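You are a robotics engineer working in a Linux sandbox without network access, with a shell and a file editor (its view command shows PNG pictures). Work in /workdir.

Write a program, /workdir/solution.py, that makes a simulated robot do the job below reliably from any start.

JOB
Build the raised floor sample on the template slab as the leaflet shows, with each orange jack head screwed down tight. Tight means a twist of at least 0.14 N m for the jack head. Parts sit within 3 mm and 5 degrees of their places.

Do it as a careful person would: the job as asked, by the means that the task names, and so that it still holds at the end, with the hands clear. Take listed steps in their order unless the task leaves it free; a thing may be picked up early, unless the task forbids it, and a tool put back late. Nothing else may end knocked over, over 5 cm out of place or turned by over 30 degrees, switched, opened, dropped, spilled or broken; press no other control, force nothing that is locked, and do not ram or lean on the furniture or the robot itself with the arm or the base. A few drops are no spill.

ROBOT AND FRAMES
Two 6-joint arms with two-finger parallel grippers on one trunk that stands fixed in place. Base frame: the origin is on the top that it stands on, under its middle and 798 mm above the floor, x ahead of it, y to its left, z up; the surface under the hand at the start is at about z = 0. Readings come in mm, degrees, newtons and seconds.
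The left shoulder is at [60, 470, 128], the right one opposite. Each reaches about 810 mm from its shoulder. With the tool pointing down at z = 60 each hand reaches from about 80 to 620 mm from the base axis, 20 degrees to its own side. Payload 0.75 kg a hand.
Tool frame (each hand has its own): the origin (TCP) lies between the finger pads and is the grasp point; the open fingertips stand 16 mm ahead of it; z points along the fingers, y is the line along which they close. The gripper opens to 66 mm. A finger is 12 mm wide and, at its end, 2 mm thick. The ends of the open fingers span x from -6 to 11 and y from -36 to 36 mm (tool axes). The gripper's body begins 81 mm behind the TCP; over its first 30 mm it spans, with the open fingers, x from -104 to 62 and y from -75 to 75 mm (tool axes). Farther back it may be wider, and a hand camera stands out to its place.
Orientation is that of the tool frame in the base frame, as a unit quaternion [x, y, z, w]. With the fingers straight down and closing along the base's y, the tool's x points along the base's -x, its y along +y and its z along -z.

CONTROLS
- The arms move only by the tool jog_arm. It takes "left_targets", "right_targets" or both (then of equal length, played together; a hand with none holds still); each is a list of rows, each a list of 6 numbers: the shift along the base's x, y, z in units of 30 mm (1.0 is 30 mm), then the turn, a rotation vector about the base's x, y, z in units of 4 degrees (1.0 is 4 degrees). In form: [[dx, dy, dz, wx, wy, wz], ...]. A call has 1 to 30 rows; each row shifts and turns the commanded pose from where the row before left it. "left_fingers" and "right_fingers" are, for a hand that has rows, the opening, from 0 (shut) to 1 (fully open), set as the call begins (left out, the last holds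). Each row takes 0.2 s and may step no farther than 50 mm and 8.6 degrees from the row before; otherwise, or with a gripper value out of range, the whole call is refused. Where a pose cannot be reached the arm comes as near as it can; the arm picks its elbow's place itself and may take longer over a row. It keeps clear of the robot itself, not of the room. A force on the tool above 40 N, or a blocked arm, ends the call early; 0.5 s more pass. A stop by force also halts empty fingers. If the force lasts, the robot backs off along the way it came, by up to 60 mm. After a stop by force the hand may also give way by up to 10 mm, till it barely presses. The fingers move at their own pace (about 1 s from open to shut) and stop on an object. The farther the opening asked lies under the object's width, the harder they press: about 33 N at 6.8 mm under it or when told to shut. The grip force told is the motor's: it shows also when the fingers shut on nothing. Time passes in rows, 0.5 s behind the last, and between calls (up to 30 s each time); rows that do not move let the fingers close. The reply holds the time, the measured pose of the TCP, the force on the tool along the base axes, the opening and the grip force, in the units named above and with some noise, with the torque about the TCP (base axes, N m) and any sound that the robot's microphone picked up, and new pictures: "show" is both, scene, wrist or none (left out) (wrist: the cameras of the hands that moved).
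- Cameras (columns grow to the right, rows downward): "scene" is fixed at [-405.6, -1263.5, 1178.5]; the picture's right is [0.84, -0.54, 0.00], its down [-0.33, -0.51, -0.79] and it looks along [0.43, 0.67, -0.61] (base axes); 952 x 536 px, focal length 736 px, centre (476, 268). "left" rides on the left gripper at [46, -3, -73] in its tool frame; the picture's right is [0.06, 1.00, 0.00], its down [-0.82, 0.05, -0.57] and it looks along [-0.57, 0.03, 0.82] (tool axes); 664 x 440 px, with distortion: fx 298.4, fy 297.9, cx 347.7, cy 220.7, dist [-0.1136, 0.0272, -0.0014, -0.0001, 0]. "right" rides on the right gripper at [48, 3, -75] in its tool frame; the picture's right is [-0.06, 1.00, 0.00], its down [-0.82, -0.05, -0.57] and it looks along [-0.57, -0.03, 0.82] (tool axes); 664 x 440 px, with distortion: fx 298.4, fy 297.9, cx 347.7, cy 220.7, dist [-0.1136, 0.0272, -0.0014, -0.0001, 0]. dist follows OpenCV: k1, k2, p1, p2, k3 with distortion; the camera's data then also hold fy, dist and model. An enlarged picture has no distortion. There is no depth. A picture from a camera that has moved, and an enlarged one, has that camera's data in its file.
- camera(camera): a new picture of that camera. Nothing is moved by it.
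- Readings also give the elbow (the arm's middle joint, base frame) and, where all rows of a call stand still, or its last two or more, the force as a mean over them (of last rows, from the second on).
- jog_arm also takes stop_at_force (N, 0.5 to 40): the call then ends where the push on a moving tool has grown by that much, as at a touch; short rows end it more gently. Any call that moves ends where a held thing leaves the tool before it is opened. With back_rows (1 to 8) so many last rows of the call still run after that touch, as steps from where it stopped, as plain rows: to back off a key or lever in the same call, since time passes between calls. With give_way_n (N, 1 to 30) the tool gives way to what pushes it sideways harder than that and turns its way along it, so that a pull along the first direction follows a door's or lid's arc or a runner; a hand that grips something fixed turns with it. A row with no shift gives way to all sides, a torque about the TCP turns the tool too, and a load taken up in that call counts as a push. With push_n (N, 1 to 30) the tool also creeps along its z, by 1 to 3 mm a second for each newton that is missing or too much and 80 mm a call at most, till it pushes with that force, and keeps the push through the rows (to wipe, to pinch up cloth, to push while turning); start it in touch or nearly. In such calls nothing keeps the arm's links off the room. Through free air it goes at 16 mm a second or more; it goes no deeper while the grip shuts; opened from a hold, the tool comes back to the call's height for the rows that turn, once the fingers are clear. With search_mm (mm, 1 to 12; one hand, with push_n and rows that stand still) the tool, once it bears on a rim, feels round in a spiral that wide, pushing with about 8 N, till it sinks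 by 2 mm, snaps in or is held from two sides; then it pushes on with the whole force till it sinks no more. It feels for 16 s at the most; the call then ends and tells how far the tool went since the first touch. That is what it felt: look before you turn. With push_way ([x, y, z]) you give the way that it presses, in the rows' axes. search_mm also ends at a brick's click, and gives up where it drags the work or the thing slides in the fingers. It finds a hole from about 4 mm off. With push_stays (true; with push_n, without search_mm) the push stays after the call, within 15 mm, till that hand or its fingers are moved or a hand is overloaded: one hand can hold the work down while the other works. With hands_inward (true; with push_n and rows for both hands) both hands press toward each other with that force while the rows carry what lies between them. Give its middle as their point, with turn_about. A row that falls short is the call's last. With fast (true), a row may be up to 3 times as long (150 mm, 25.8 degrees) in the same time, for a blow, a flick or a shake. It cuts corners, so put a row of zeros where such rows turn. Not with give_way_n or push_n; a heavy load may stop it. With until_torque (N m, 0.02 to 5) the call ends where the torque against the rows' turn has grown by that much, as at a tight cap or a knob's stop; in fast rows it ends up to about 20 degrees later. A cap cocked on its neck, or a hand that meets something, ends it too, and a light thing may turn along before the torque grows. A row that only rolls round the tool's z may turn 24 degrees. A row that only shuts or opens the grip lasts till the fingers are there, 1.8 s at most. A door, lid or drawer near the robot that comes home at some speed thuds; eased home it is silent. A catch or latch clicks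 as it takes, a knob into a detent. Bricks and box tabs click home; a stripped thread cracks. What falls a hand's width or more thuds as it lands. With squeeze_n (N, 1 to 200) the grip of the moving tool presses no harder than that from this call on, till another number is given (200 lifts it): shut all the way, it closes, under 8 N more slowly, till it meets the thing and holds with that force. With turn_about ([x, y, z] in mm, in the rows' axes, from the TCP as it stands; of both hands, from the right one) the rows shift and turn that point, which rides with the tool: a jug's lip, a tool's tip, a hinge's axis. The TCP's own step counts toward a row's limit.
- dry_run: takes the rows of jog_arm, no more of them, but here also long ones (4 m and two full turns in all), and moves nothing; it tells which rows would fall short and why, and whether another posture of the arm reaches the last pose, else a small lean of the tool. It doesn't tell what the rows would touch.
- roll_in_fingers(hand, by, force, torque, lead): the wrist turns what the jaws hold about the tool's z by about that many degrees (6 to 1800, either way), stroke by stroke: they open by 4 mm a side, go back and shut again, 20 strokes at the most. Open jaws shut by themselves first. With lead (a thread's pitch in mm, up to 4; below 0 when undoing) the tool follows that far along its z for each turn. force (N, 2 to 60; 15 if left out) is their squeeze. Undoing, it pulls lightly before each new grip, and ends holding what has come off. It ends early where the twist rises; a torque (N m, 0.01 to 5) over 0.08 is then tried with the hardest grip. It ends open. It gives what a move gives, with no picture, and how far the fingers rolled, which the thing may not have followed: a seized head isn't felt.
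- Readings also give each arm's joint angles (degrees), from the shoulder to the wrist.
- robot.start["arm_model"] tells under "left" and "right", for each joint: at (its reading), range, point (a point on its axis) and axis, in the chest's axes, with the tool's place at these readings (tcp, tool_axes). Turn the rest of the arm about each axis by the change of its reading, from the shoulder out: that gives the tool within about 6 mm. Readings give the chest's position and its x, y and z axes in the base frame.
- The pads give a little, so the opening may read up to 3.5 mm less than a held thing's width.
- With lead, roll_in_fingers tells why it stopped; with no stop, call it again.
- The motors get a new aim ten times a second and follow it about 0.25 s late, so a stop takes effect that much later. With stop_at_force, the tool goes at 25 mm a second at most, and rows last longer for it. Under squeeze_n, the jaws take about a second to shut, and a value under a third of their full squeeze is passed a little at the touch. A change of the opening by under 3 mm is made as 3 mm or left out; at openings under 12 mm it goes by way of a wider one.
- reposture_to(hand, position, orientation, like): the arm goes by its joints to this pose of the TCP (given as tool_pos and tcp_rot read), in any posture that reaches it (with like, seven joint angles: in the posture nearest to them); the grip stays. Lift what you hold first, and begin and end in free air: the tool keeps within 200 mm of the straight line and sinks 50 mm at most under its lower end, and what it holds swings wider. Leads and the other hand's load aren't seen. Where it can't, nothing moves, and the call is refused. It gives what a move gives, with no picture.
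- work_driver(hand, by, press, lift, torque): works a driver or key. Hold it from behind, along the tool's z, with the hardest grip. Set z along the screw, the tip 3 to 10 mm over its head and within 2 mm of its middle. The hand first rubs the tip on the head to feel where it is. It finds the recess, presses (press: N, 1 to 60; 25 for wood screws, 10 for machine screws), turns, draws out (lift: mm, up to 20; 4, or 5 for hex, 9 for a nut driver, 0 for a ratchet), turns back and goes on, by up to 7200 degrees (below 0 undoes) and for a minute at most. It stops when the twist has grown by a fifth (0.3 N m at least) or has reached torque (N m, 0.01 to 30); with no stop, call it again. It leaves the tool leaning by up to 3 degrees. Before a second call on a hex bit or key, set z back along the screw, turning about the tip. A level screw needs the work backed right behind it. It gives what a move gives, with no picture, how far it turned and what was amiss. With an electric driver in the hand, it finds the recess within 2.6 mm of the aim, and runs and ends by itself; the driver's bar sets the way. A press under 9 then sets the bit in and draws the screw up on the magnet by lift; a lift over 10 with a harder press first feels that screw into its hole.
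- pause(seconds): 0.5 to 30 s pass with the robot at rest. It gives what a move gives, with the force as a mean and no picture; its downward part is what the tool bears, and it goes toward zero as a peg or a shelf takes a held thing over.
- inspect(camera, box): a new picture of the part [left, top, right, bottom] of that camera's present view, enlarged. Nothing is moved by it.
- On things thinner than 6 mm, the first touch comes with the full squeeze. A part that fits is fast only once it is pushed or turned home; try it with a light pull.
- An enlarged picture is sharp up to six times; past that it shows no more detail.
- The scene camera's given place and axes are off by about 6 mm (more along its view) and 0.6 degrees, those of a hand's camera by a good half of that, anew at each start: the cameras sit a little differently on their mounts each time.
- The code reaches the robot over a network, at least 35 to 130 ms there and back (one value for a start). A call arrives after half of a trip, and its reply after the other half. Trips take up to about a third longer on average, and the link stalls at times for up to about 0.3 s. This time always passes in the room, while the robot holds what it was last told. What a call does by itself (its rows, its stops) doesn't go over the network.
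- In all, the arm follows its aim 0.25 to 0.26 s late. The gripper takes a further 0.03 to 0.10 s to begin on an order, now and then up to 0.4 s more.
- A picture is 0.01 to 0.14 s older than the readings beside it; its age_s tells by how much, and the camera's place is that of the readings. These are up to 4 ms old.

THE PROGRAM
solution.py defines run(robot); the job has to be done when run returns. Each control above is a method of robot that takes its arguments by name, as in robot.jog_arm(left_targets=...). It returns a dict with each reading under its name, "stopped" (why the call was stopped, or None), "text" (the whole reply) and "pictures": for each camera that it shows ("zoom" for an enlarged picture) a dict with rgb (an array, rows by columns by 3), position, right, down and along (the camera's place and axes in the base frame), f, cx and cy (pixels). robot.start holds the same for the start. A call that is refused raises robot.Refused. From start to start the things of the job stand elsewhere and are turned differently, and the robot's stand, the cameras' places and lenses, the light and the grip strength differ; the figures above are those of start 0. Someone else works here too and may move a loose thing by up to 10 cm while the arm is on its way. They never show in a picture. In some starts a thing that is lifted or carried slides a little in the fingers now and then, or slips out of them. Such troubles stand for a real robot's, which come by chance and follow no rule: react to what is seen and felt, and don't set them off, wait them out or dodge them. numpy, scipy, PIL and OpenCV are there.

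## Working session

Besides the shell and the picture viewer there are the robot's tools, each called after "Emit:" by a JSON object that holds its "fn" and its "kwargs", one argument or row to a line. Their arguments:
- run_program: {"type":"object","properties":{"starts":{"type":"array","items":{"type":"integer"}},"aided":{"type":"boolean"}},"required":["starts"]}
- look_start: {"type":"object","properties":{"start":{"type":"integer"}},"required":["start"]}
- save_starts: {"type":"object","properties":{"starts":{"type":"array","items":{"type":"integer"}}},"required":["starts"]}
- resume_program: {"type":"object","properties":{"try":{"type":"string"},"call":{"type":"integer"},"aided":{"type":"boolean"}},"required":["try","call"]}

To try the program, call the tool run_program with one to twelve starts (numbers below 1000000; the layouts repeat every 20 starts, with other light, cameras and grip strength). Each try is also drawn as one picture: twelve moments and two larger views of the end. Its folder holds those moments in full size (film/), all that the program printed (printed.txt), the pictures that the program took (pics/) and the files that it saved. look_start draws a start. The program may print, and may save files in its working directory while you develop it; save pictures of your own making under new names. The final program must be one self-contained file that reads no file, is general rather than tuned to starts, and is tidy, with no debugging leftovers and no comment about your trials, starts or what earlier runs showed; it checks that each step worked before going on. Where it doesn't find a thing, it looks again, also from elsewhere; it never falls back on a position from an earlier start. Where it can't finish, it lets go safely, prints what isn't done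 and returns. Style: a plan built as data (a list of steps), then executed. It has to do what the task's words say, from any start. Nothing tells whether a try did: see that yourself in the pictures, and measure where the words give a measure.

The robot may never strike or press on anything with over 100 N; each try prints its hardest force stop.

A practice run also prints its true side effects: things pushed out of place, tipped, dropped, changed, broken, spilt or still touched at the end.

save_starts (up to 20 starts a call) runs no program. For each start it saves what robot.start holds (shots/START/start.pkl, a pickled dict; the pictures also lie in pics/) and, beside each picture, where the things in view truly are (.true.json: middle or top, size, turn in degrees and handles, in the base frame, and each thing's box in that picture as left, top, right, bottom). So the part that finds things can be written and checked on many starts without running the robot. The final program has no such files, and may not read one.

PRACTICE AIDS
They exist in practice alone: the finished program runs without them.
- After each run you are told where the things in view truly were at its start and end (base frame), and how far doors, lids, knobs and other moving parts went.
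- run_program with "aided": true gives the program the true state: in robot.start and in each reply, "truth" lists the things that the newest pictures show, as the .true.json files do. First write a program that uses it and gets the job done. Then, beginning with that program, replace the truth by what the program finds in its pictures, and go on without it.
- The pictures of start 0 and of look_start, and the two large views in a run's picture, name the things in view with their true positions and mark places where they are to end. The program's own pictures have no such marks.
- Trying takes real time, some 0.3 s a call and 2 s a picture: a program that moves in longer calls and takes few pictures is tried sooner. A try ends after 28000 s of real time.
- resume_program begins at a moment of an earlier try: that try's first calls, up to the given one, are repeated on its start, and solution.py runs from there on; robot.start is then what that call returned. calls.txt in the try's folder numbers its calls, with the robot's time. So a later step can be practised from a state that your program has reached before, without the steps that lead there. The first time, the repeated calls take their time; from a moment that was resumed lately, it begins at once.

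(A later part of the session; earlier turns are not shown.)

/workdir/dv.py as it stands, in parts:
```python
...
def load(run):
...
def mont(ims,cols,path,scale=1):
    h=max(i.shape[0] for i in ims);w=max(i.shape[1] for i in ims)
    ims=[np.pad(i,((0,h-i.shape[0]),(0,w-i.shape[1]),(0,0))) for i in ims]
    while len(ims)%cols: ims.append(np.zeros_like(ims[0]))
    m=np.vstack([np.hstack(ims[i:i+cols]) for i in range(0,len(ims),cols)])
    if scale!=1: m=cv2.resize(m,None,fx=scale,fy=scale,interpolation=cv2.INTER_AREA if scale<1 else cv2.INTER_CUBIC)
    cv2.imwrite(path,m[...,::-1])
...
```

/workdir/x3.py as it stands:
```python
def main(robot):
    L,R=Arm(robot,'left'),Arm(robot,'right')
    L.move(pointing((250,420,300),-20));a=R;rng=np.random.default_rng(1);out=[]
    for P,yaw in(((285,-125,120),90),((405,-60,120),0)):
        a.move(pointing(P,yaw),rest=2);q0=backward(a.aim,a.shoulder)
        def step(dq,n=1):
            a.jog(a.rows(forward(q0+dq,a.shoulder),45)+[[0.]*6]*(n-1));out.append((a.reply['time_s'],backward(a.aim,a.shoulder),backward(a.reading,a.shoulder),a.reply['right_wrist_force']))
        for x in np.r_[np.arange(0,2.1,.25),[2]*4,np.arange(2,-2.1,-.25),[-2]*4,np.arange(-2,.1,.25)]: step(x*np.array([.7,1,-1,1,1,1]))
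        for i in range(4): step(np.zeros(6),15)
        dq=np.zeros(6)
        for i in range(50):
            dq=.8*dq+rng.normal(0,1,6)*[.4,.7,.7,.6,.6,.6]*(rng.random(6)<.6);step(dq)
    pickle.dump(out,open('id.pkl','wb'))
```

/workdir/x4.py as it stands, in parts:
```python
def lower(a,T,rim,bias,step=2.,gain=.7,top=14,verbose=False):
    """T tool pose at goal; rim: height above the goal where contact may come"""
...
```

```bash
cd /workdir
ls -l --time-style=full-iso runs/012_start4 runs/010_start4 runs/008_start1 runs/008_start4 runs/009_start4 | awk '{print $6,$7,$9}'; ls -l --time-style=full-iso runs/012_start4/pics/*.png | awk '{print $7,$9}'; ls -l --time-style=full-iso x2.py x3.py x4.py x5.py | awk '{print $7,$9}'; python3 - <<'E'
import pickle
L=pickle.load(open('/workdir/runs/012_start4/log.pkl','rb'))
for l in L:
    if l[1]=='roll_in_fingers': print([x for x in l[3]['text'].split('\n') if not x.startswith(('left','right_','chest','time'))])
from dv import *
L,P=load('runs/012_start4')
mont([p['rgb'] for p in P[-9:]],3,'v/m1.png',.7)
E
```

```text
  
  
1970-01-01 00:00:00.000000000 calls.txt
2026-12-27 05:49:46.521332304 film
1970-01-01 00:00:00.000000000 film.png
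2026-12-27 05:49:15.374180315 log.pkl
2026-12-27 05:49:15.369330990 notes.txt
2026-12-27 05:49:15.317672534 pics
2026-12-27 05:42:29.665791330 printed.txt
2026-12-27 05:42:29.156750266 solution.py
  
  
  
1970-01-01 00:00:00.000000000 calls.txt
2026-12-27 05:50:13.165333427 film
1970-01-01 00:00:00.000000000 film.png
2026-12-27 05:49:44.513332219 log.pkl
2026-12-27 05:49:44.509332219 notes.txt
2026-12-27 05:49:44.459576928 pics
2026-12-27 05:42:27.622249328 printed.txt
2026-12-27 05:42:27.103576387 solution.py
  
  
  
1970-01-01 00:00:00.000000000 calls.txt
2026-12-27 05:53:56.085342830 film
1970-01-01 00:00:00.000000000 film.png
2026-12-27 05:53:46.754673131 id.pkl
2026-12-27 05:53:46.755408331 log.pkl
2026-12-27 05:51:28.034100300 pics
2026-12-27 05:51:27.984302955 printed.txt
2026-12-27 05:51:27.470137967 solution.py
  
  
  
1970-01-01 00:00:00.000000000 calls.txt
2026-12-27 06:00:15.913358850 film
1970-01-01 00:00:00.000000000 film.png
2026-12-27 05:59:47.621357657 log.pkl
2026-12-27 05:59:47.613357657 notes.txt
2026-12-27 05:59:47.527505516 pics
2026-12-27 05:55:50.794729311 printed.txt
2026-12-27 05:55:50.288511439 solution.py
  
  
  
1970-01-01 00:00:00.000000000 calls.txt
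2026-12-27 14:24:37.266635224 film
1970-01-01 00:00:00.000000000 film.png
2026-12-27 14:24:04.722789603 log.pkl
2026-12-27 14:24:04.718633851 notes.txt
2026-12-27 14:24:04.669547885 pics
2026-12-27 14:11:36.001357866 printed.txt
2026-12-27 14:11:35.493429812 solution.py
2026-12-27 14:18:30.995512592 state.pkl
00:00:00.000000000 runs/012_start4/pics/000_left.png
00:00:00.000000000 runs/012_start4/pics/000_right.png
00:00:00.000000000 runs/012_start4/pics/000_scene.png
00:00:00.000000000 runs/012_start4/pics/004_zoom.png
00:00:00.000000000 runs/012_start4/pics/005_zoom.png
00:00:00.000000000 runs/012_start4/pics/007_zoom.png
00:00:00.000000000 runs/012_start4/pics/010_zoom.png
00:00:00.000000000 runs/012_start4/pics/012_zoom.png
00:00:00.000000000 runs/012_start4/pics/015_zoom.png
00:00:00.000000000 runs/012_start4/pics/017_zoom.png
00:00:00.000000000 runs/012_start4/pics/021_scene.png
00:00:00.000000000 runs/012_start4/pics/022_zoom.png
00:00:00.000000000 runs/012_start4/pics/031_zoom.png
00:00:00.000000000 runs/012_start4/pics/035_zoom.png
00:00:00.000000000 runs/012_start4/pics/050_zoom.png
00:00:00.000000000 runs/012_start4/pics/053_zoom.png
00:00:00.000000000 runs/012_start4/pics/069_zoom.png
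00:00:00.000000000 runs/012_start4/pics/073_zoom.png
00:00:00.000000000 runs/012_start4/pics/089_zoom.png
00:00:00.000000000 runs/012_start4/pics/093_zoom.png
00:00:00.000000000 runs/012_start4/pics/109_zoom.png
00:00:00.000000000 runs/012_start4/pics/116_scene.png
00:00:00.000000000 runs/012_start4/pics/117_zoom.png
00:00:00.000000000 runs/012_start4/pics/126_zoom.png
00:00:00.000000000 runs/012_start4/pics/130_zoom.png
00:00:00.000000000 runs/012_start4/pics/145_zoom.png
00:00:00.000000000 runs/012_start4/pics/148_zoom.png
00:00:00.000000000 runs/012_start4/pics/151_zoom.png
00:00:00.000000000 runs/012_start4/pics/154_zoom.png
00:00:00.000000000 runs/012_start4/pics/157_zoom.png
00:00:00.000000000 runs/012_start4/pics/160_zoom.png
05:42:05.481824722 x2.py
05:51:09.374646214 x3.py
05:55:22.951975757 x4.py
14:10:27.767858091 x5.py
['fingers rolled: 360.0', 'strokes: 3']
['fingers rolled: 360.0', 'strokes: 3']
['fingers rolled: 360.0', 'strokes: 3']
['fingers rolled: 1.0', 'strokes: 2', 'stopped: the twist at the wrist rose to the torque asked for']
['fingers rolled: 0.0', 'strokes: 2', 'stopped: the twist at the wrist rose to the torque asked for']
```

View /workdir/v/m1.png

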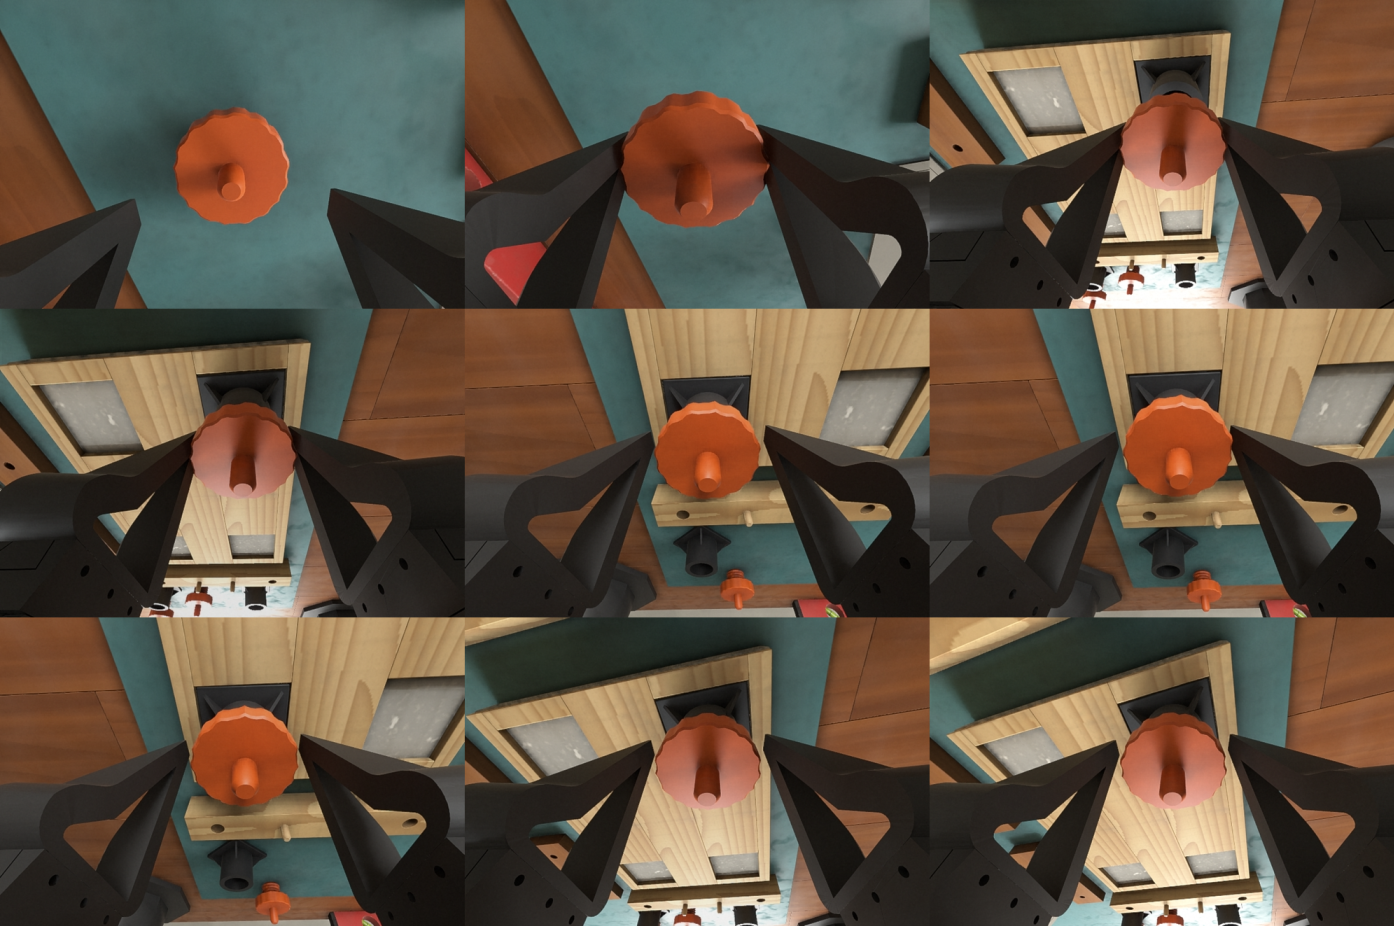

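```bash
cd /workdir; python3 - <<'E'
from dv import *
L=pickle.load(open('/workdir/runs/012_start4/log.pkl','rb'))
print([t for t in L[-1][3]['truth'] if t['centre'][2]>45][:3])
fs=sorted(glob.glob('runs/012_start4/film/*'));print(fs)
ims=[cv2.imread(f)[...,::-1] for f in fs if f.endswith('png')]
print(ims[0].shape)
mont([ims[i] for i in(2,5,8,-1)],2,'v/m1.png',.8)
E
```

```text
[{'name': 'jack foot', 'centre': [285.0, -125.0, 49.0], 'size': [60.0, 60.0, 40.0], 'yaw': 1.0, 'tilt': 0, 'foot_top_z': [29.0, 69.0]}, {'name': 'jack head', 'centre': [285.0, -125.0, 75.0], 'size': [53.0, 53.0, 52.0], 'yaw': -179.0, 'tilt': 0, 'foot_top_z': [49.0, 101.0]}, {'name': 'leaflet', 'centre': [684.0, -30.0, 142.0], 'size': [420.0, 193.0, 265.0], 'yaw': -90.0, 'tilt': 0, 'foot_top_z': [9.0, 274.0]}]
['runs/012_start4/film/00_0s.png', 'runs/012_start4/film/01_18s.png', 'runs/012_start4/film/02_26s.png', 'runs/012_start4/film/03_45s.png', 'runs/012_start4/film/04_55s.png', 'runs/012_start4/film/05_72s.png', 'runs/012_start4/film/06_83s.png', 'runs/012_start4/film/07_100s.png', 'runs/012_start4/film/08_108s.png', 'runs/012_start4/film/09_150s.png', 'runs/012_start4/film/10_207s.png', 'runs/012_start4/film/11_241s.png']
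(400, 640, 3)
```

View /workdir/v/m1.png

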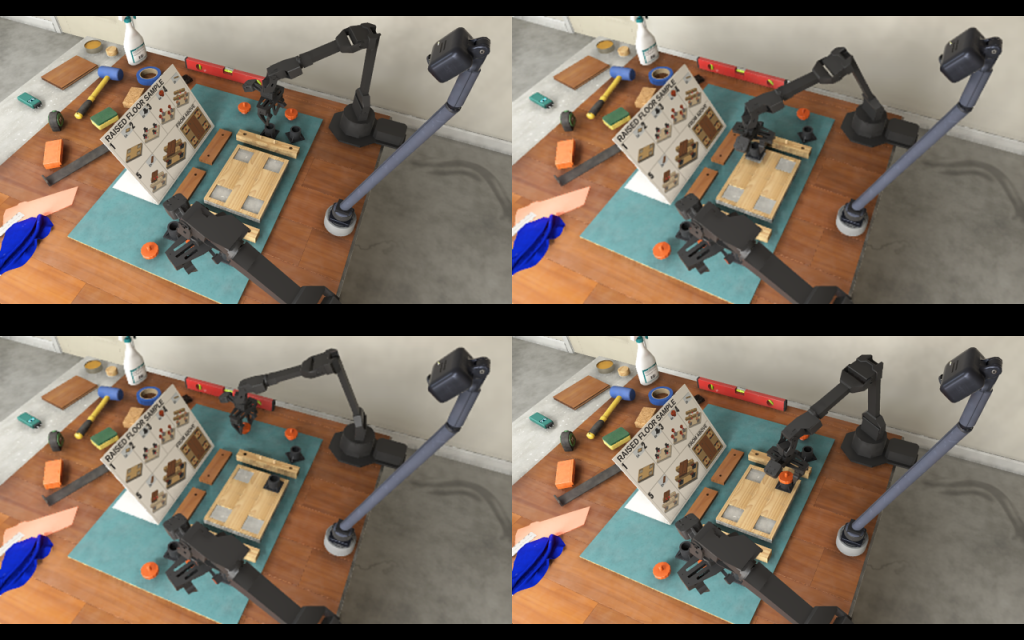

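```bash
cd /workdir && ls && wc -l src/*.py && cat src/a_geom.py src/b_solid.py src/c_parts.py
```

```text
build.sh
cal003.pkl
cal006.pkl
devhead.py
dv.py
kin_probe.py
lib.py
loc0.pkl
mk.sh
pics
probe_lib.py
runs
shots
sight.pkl
solution.py
src
start0
t1.py
t10.py
t11.py
t12.py
t13.py
t14.py
t15.py
t16.py
t17.py
t18.py
t19.py
t2.py
t3.py
t4.py
t5.py
t6.py
t7.py
t8.py
t9.py
v
x0.py
x1.py
x2.py
x3.py
x4.py
x5.py
   86 src/a_geom.py
  101 src/b_solid.py
   41 src/c_parts.py
  168 src/d_fit.py
  180 src/e_arm.py
  576 total
"""Builds the raised floor sample: feet into the slab, heads into the feet, battens, floorboards.

The hand cameras do the measuring. Solid models of the parts are fitted to the edges in their
pictures; the slab serves as the gauge against which each arm's readings are corrected.
Lengths are in mm, angles in degrees, poses are 4 x 4 matrices in the base frame.
"""
import itertools
from dataclasses import dataclass, field

import cv2
import numpy as np
from scipy import ndimage
from scipy.optimize import least_squares
from scipy.spatial import ConvexHull
from scipy.spatial.transform import Rotation

# ---------------------------------------------------------------- poses

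UP = np.array([0.0, 0.0, 1.0])


def rot(vector):
    """Rotation matrix of a rotation vector in degrees."""
    return cv2.Rodrigues(np.radians(np.array(vector, float)))[0]


def rotvec(matrix):
    return np.degrees(Rotation.from_matrix(matrix[:3, :3]).as_rotvec())


def pose(position=(0, 0, 0), rotation=np.eye(3)):
    result = np.eye(4)
    result[:3, :3], result[:3, 3] = rotation, position
    return result


def flat(x, y, z, yaw=0.0):
    return pose((x, y, z), rot((0, 0, yaw)))


def inv(T):
    return pose(-T[:3, :3].T @ T[:3, 3], T[:3, :3].T)


def apply(T, points):
    return np.asarray(points, float) @ T[:3, :3].T + T[:3, 3]


def shifted(T, offset):
    return pose(T[:3, 3] + offset, T[:3, :3])


def raised(T, height):
    return shifted(T, UP * height)


def motion(step, pivot):
    """The shift step[:3] together with the turn step[3:] about the pivot."""
    R = rot(step[3:])
    return pose(pivot + step[:3] - R @ pivot, R)


def difference(A, B):
    """The shift and the turn that lead from pose B to pose A."""
    return np.r_[A[:3, 3] - B[:3, 3], rotvec(A[:3, :3] @ B[:3, :3].T)]


def norm(vector):
    return float(np.linalg.norm(vector))


def unit(vectors):
    return vectors / np.maximum(np.linalg.norm(vectors, axis=-1, keepdims=True), 1e-9)


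def yaw_of(T):
    return float(np.degrees(np.arctan2(T[1, 0], T[0, 0])))


def tilt_of(T):
    return float(np.degrees(np.arccos(np.clip(T[2, 2], -1, 1))))


def wrap(angle, period=360.0):
    return (angle + period / 2) % period - period / 2


# ---------------------------------------------------------------- solid models

PINE, CONCRETE, TEAL, BENCH, ORANGE, WALNUT, BLACK, HOLE, FINGER, UNKNOWN = range(10)
COLOURS = np.array([(205, 168, 112), (150, 142, 135), (75, 115, 110), (140, 80, 45), (215, 85, 40),
                    (145, 88, 52), (42, 41, 43), (28, 20, 12), (36, 33, 32), (100, 100, 100)], float)


class Block:
    """A convex solid, given by its corners."""

    def __init__(self, corners, material, edges=True):
        corners = np.asarray(corners, float)
        hull = ConvexHull(corners)
        planes = np.unique(hull.equations.round(5) + 0.0, axis=0)
        self.normals, self.offsets, self.material = planes[:, :3], planes[:, 3], material
        self.centre = (corners.min(0) + corners.max(0)) / 2
        self.radius = np.linalg.norm(corners - self.centre, axis=1).max()
        on = np.abs(corners @ self.normals.T + self.offsets) < 0.01
        self.lines = [(corners[i], corners[j]) for i, j in itertools.combinations(hull.vertices, 2)
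                      if edges and (on[i] & on[j]).sum() >= 2]

    def hit(self, eye, rays):
        """Distance along each ray to the surface (inf for a miss), and the normal there."""
        slope = rays @ self.normals.T
        t = -(self.normals @ eye + self.offsets) / np.where(np.abs(slope) < 1e-9, 1e-9, slope)
        enter = np.where(slope <= -1e-9, t, -np.inf)
        near, far = enter.max(1), np.where(slope > -1e-9, t, np.inf).min(1)
        return np.where((near < far) & (near > 0), near, np.inf), self.normals[enter.argmax(1)]

    def outline(self, eye, pitch):
        return [line_samples(a, b, eye, pitch) for a, b in self.lines]


class Round:
    """An upright cylinder."""

    def __init__(self, x, y, r, z0, z1, material, edges=True):
        self.axis, self.r, self.z, self.material, self.edges = np.array([x, y], float), r, (z0, z1), material, edges
        self.centre, self.radius = np.array([x, y, (z0 + z1) / 2]), np.hypot(r, (z1 - z0) / 2)

    def hit(self, eye, rays):
        o, d = eye[:2] - self.axis, rays[:, :2]
        a, b = np.maximum((d * d).sum(1), 1e-12), d @ o
        square = b * b - a * (o @ o - self.r ** 2)
        root = np.sqrt(np.maximum(square, 0))
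        ends = (np.array(self.z) - eye[2]) / np.where(np.abs(rays[:, 2:]) < 1e-9, 1e-9, rays[:, 2:])
        side, cap = (-b - root) / a, ends.min(1)
        near, far = np.maximum(side, cap), np.minimum((-b + root) / a, ends.max(1))
        radial = np.c_[(o + side[:, None] * d) / self.r, np.zeros(len(d))]
        normal = np.where((side > cap)[:, None], radial, -np.sign(rays[:, 2:]) * UP)
        return np.where((square > 0) & (near < far) & (near > 0), near, np.inf), normal

    def outline(self, eye, pitch):
        if not self.edges:
            return []
        count = int(np.clip(2 * np.pi * self.r / (pitch * norm(eye - self.centre)), 16, 160))
        angle = np.arange(count) * 2 * np.pi / count
        ring, along = np.c_[np.cos(angle), np.sin(angle)], np.c_[-np.sin(angle), np.cos(angle), np.zeros(count)]
        tall = self.z[1] - self.z[0] > 1
        curves = [(np.c_[self.axis + self.r * ring, np.full(count, z)], along) for z in self.z[0 if tall else 1:]]
        o = eye[:2] - self.axis
        if tall and norm(o) > self.r:
            for side in (-1, 1):
                a = np.arctan2(o[1], o[0]) + side * np.arccos(self.r / norm(o))
                foot = self.axis + self.r * np.array([np.cos(a), np.sin(a)])
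                curves.append(line_samples(np.r_[foot, self.z[0]], np.r_[foot, self.z[1]], eye, pitch))
        return curves


def box(x, y, z, material, edges=True):
    return Block(list(itertools.product(x, y, z)), material, edges)


def line_samples(a, b, eye, pitch):
    """Points on a line, evenly spread as seen from the eye, and its direction at each."""
    da, db = norm(a - eye), norm(b - eye)
    count = int(np.clip(norm((a - eye) / da - (b - eye) / db) / pitch + 0.5, 0, 300))
    s = (np.arange(count) + 0.5) / max(count, 1)
    s = s * da / (s * da + (1 - s) * db)
    return a + s[:, None] * (b - a), np.tile(unit(b - a), (count, 1))


def cast(scene, eye, rays):
    """What each unit ray meets first in a list of (solids, pose): distance, material, normal, list index."""
    depth, material = np.full(len(rays), np.inf), np.full(len(rays), UNKNOWN)
    normal, owner = np.zeros((len(rays), 3)), np.full(len(rays), -1)
    for index, (solids, T) in enumerate(scene):
        local_eye, local_rays = apply(inv(T), eye), rays @ T[:3, :3]
        for solid in solids:
            to = solid.centre - local_eye
            clear = to @ to - solid.radius ** 2
            some = np.flatnonzero(local_rays @ to > np.sqrt(clear)) if clear > 0 else np.arange(len(rays))
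            if len(some):
                t, n = solid.hit(local_eye, local_rays[some])
                nearer = t < depth[some]
                some = some[nearer]
                depth[some], material[some], owner[some] = t[nearer], solid.material, index
                normal[some] = n[nearer] @ T[:3, :3].T
    return depth, material, normal, owner


# Each model stands on z = 0 with its long side along x; the slab's origin is the middle of its top.
POCKETS = [(x, y) for x in (-60.0, 60.0) for y in (-95.0, 95.0)]
POCKET_DEPTH, POCKET_HALF, SLAB_HEIGHT, MAT_HEIGHT = 6.0, 30.65, 26.0, 9.0
FINGERTIP = np.array([4.1, 0.0, 15.7])


def slab_solids(length=138.9, width=103.85):
    xs = np.array([-width, -60 - POCKET_HALF, -60 + POCKET_HALF, 60 - POCKET_HALF, 60 + POCKET_HALF, width])
    ys = np.array([-length, -95 - POCKET_HALF, -95 + POCKET_HALF, 95 - POCKET_HALF, 95 + POCKET_HALF, length])
    z = (-POCKET_DEPTH, 0)
    return ([box((-105, 105), (-140, 140), (-SLAB_HEIGHT, -POCKET_DEPTH), CONCRETE)]
            + [box(x, (-length, length), z, PINE) for x in xs.reshape(3, 2)]
            + [box(x, y, z, PINE) for x in xs[1:5].reshape(2, 2) for y in ys.reshape(3, 2)])


def hole(x, r, z):
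    return Round(x, 0, r, z - 0.05, z + 0.02, HOLE)


def finger_wedges(opening, length, margin=0.0):
    """The ends of both fingers in the tool frame, grown by the margin."""
    return [Block([(x, side * (opening / 2 + y), FINGERTIP[2] + margin - back) for back in (0, length)
                   for x in (FINGERTIP[0] - 4.9 - 0.17 * back - margin, FINGERTIP[0] + 4.9 + 0.255 * back + margin)
                   for y in (-margin, 1.85 + 0.265 * back + margin)], FINGER) for side in (-1, 1)]


def finger_cover(opening, margin=2.0):
    """Solids that cover all that the hand's camera sees of the fingers."""
    return finger_wedges(opening, 84, margin) + [
        Block([(x + margin, side * (opening / 2 + y), z) for y in (-margin, 30)
               for x, z in ((18, -30), (27, -42), (35, -54), (31, -68), (0, -68))], FINGER) for side in (-1, 1)]


SLAB = slab_solids()
GROUND = [box((-150, 450), (-430, 430), (-35, -26), TEAL), box((-400, 900), (-700, 900), (-60, -35), BENCH, False)]
FOOT = [box((-30, 30), (-30, 30), (0, 4), BLACK), Round(0, 0, 21, 4, 39.8, BLACK), hole(0, 15.2, 39.8)]
HEAD = [Round(0, 0, 13.3, 1, 20.5, ORANGE), Round(0, 0, 26, 20.5, 34, ORANGE), Round(0, 0, 6, 34, 49, ORANGE)]
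BATTEN = ([box((-125, 125), (-18, 18), (0, 29.6), PINE)] + [hole(x, 6.75, 29.6) for x in (-95, 95)]
          + [Round(x, 0, 4, 29.6, 42.6, PINE, False) for x in (-28.5, 28.5)])
BOARD = [box((-88, 88), (-27.5, 27.5), (0, 14.6), WALNUT)] + [hole(x, 4.4, 14.6) for x in (-60, 60)]
```

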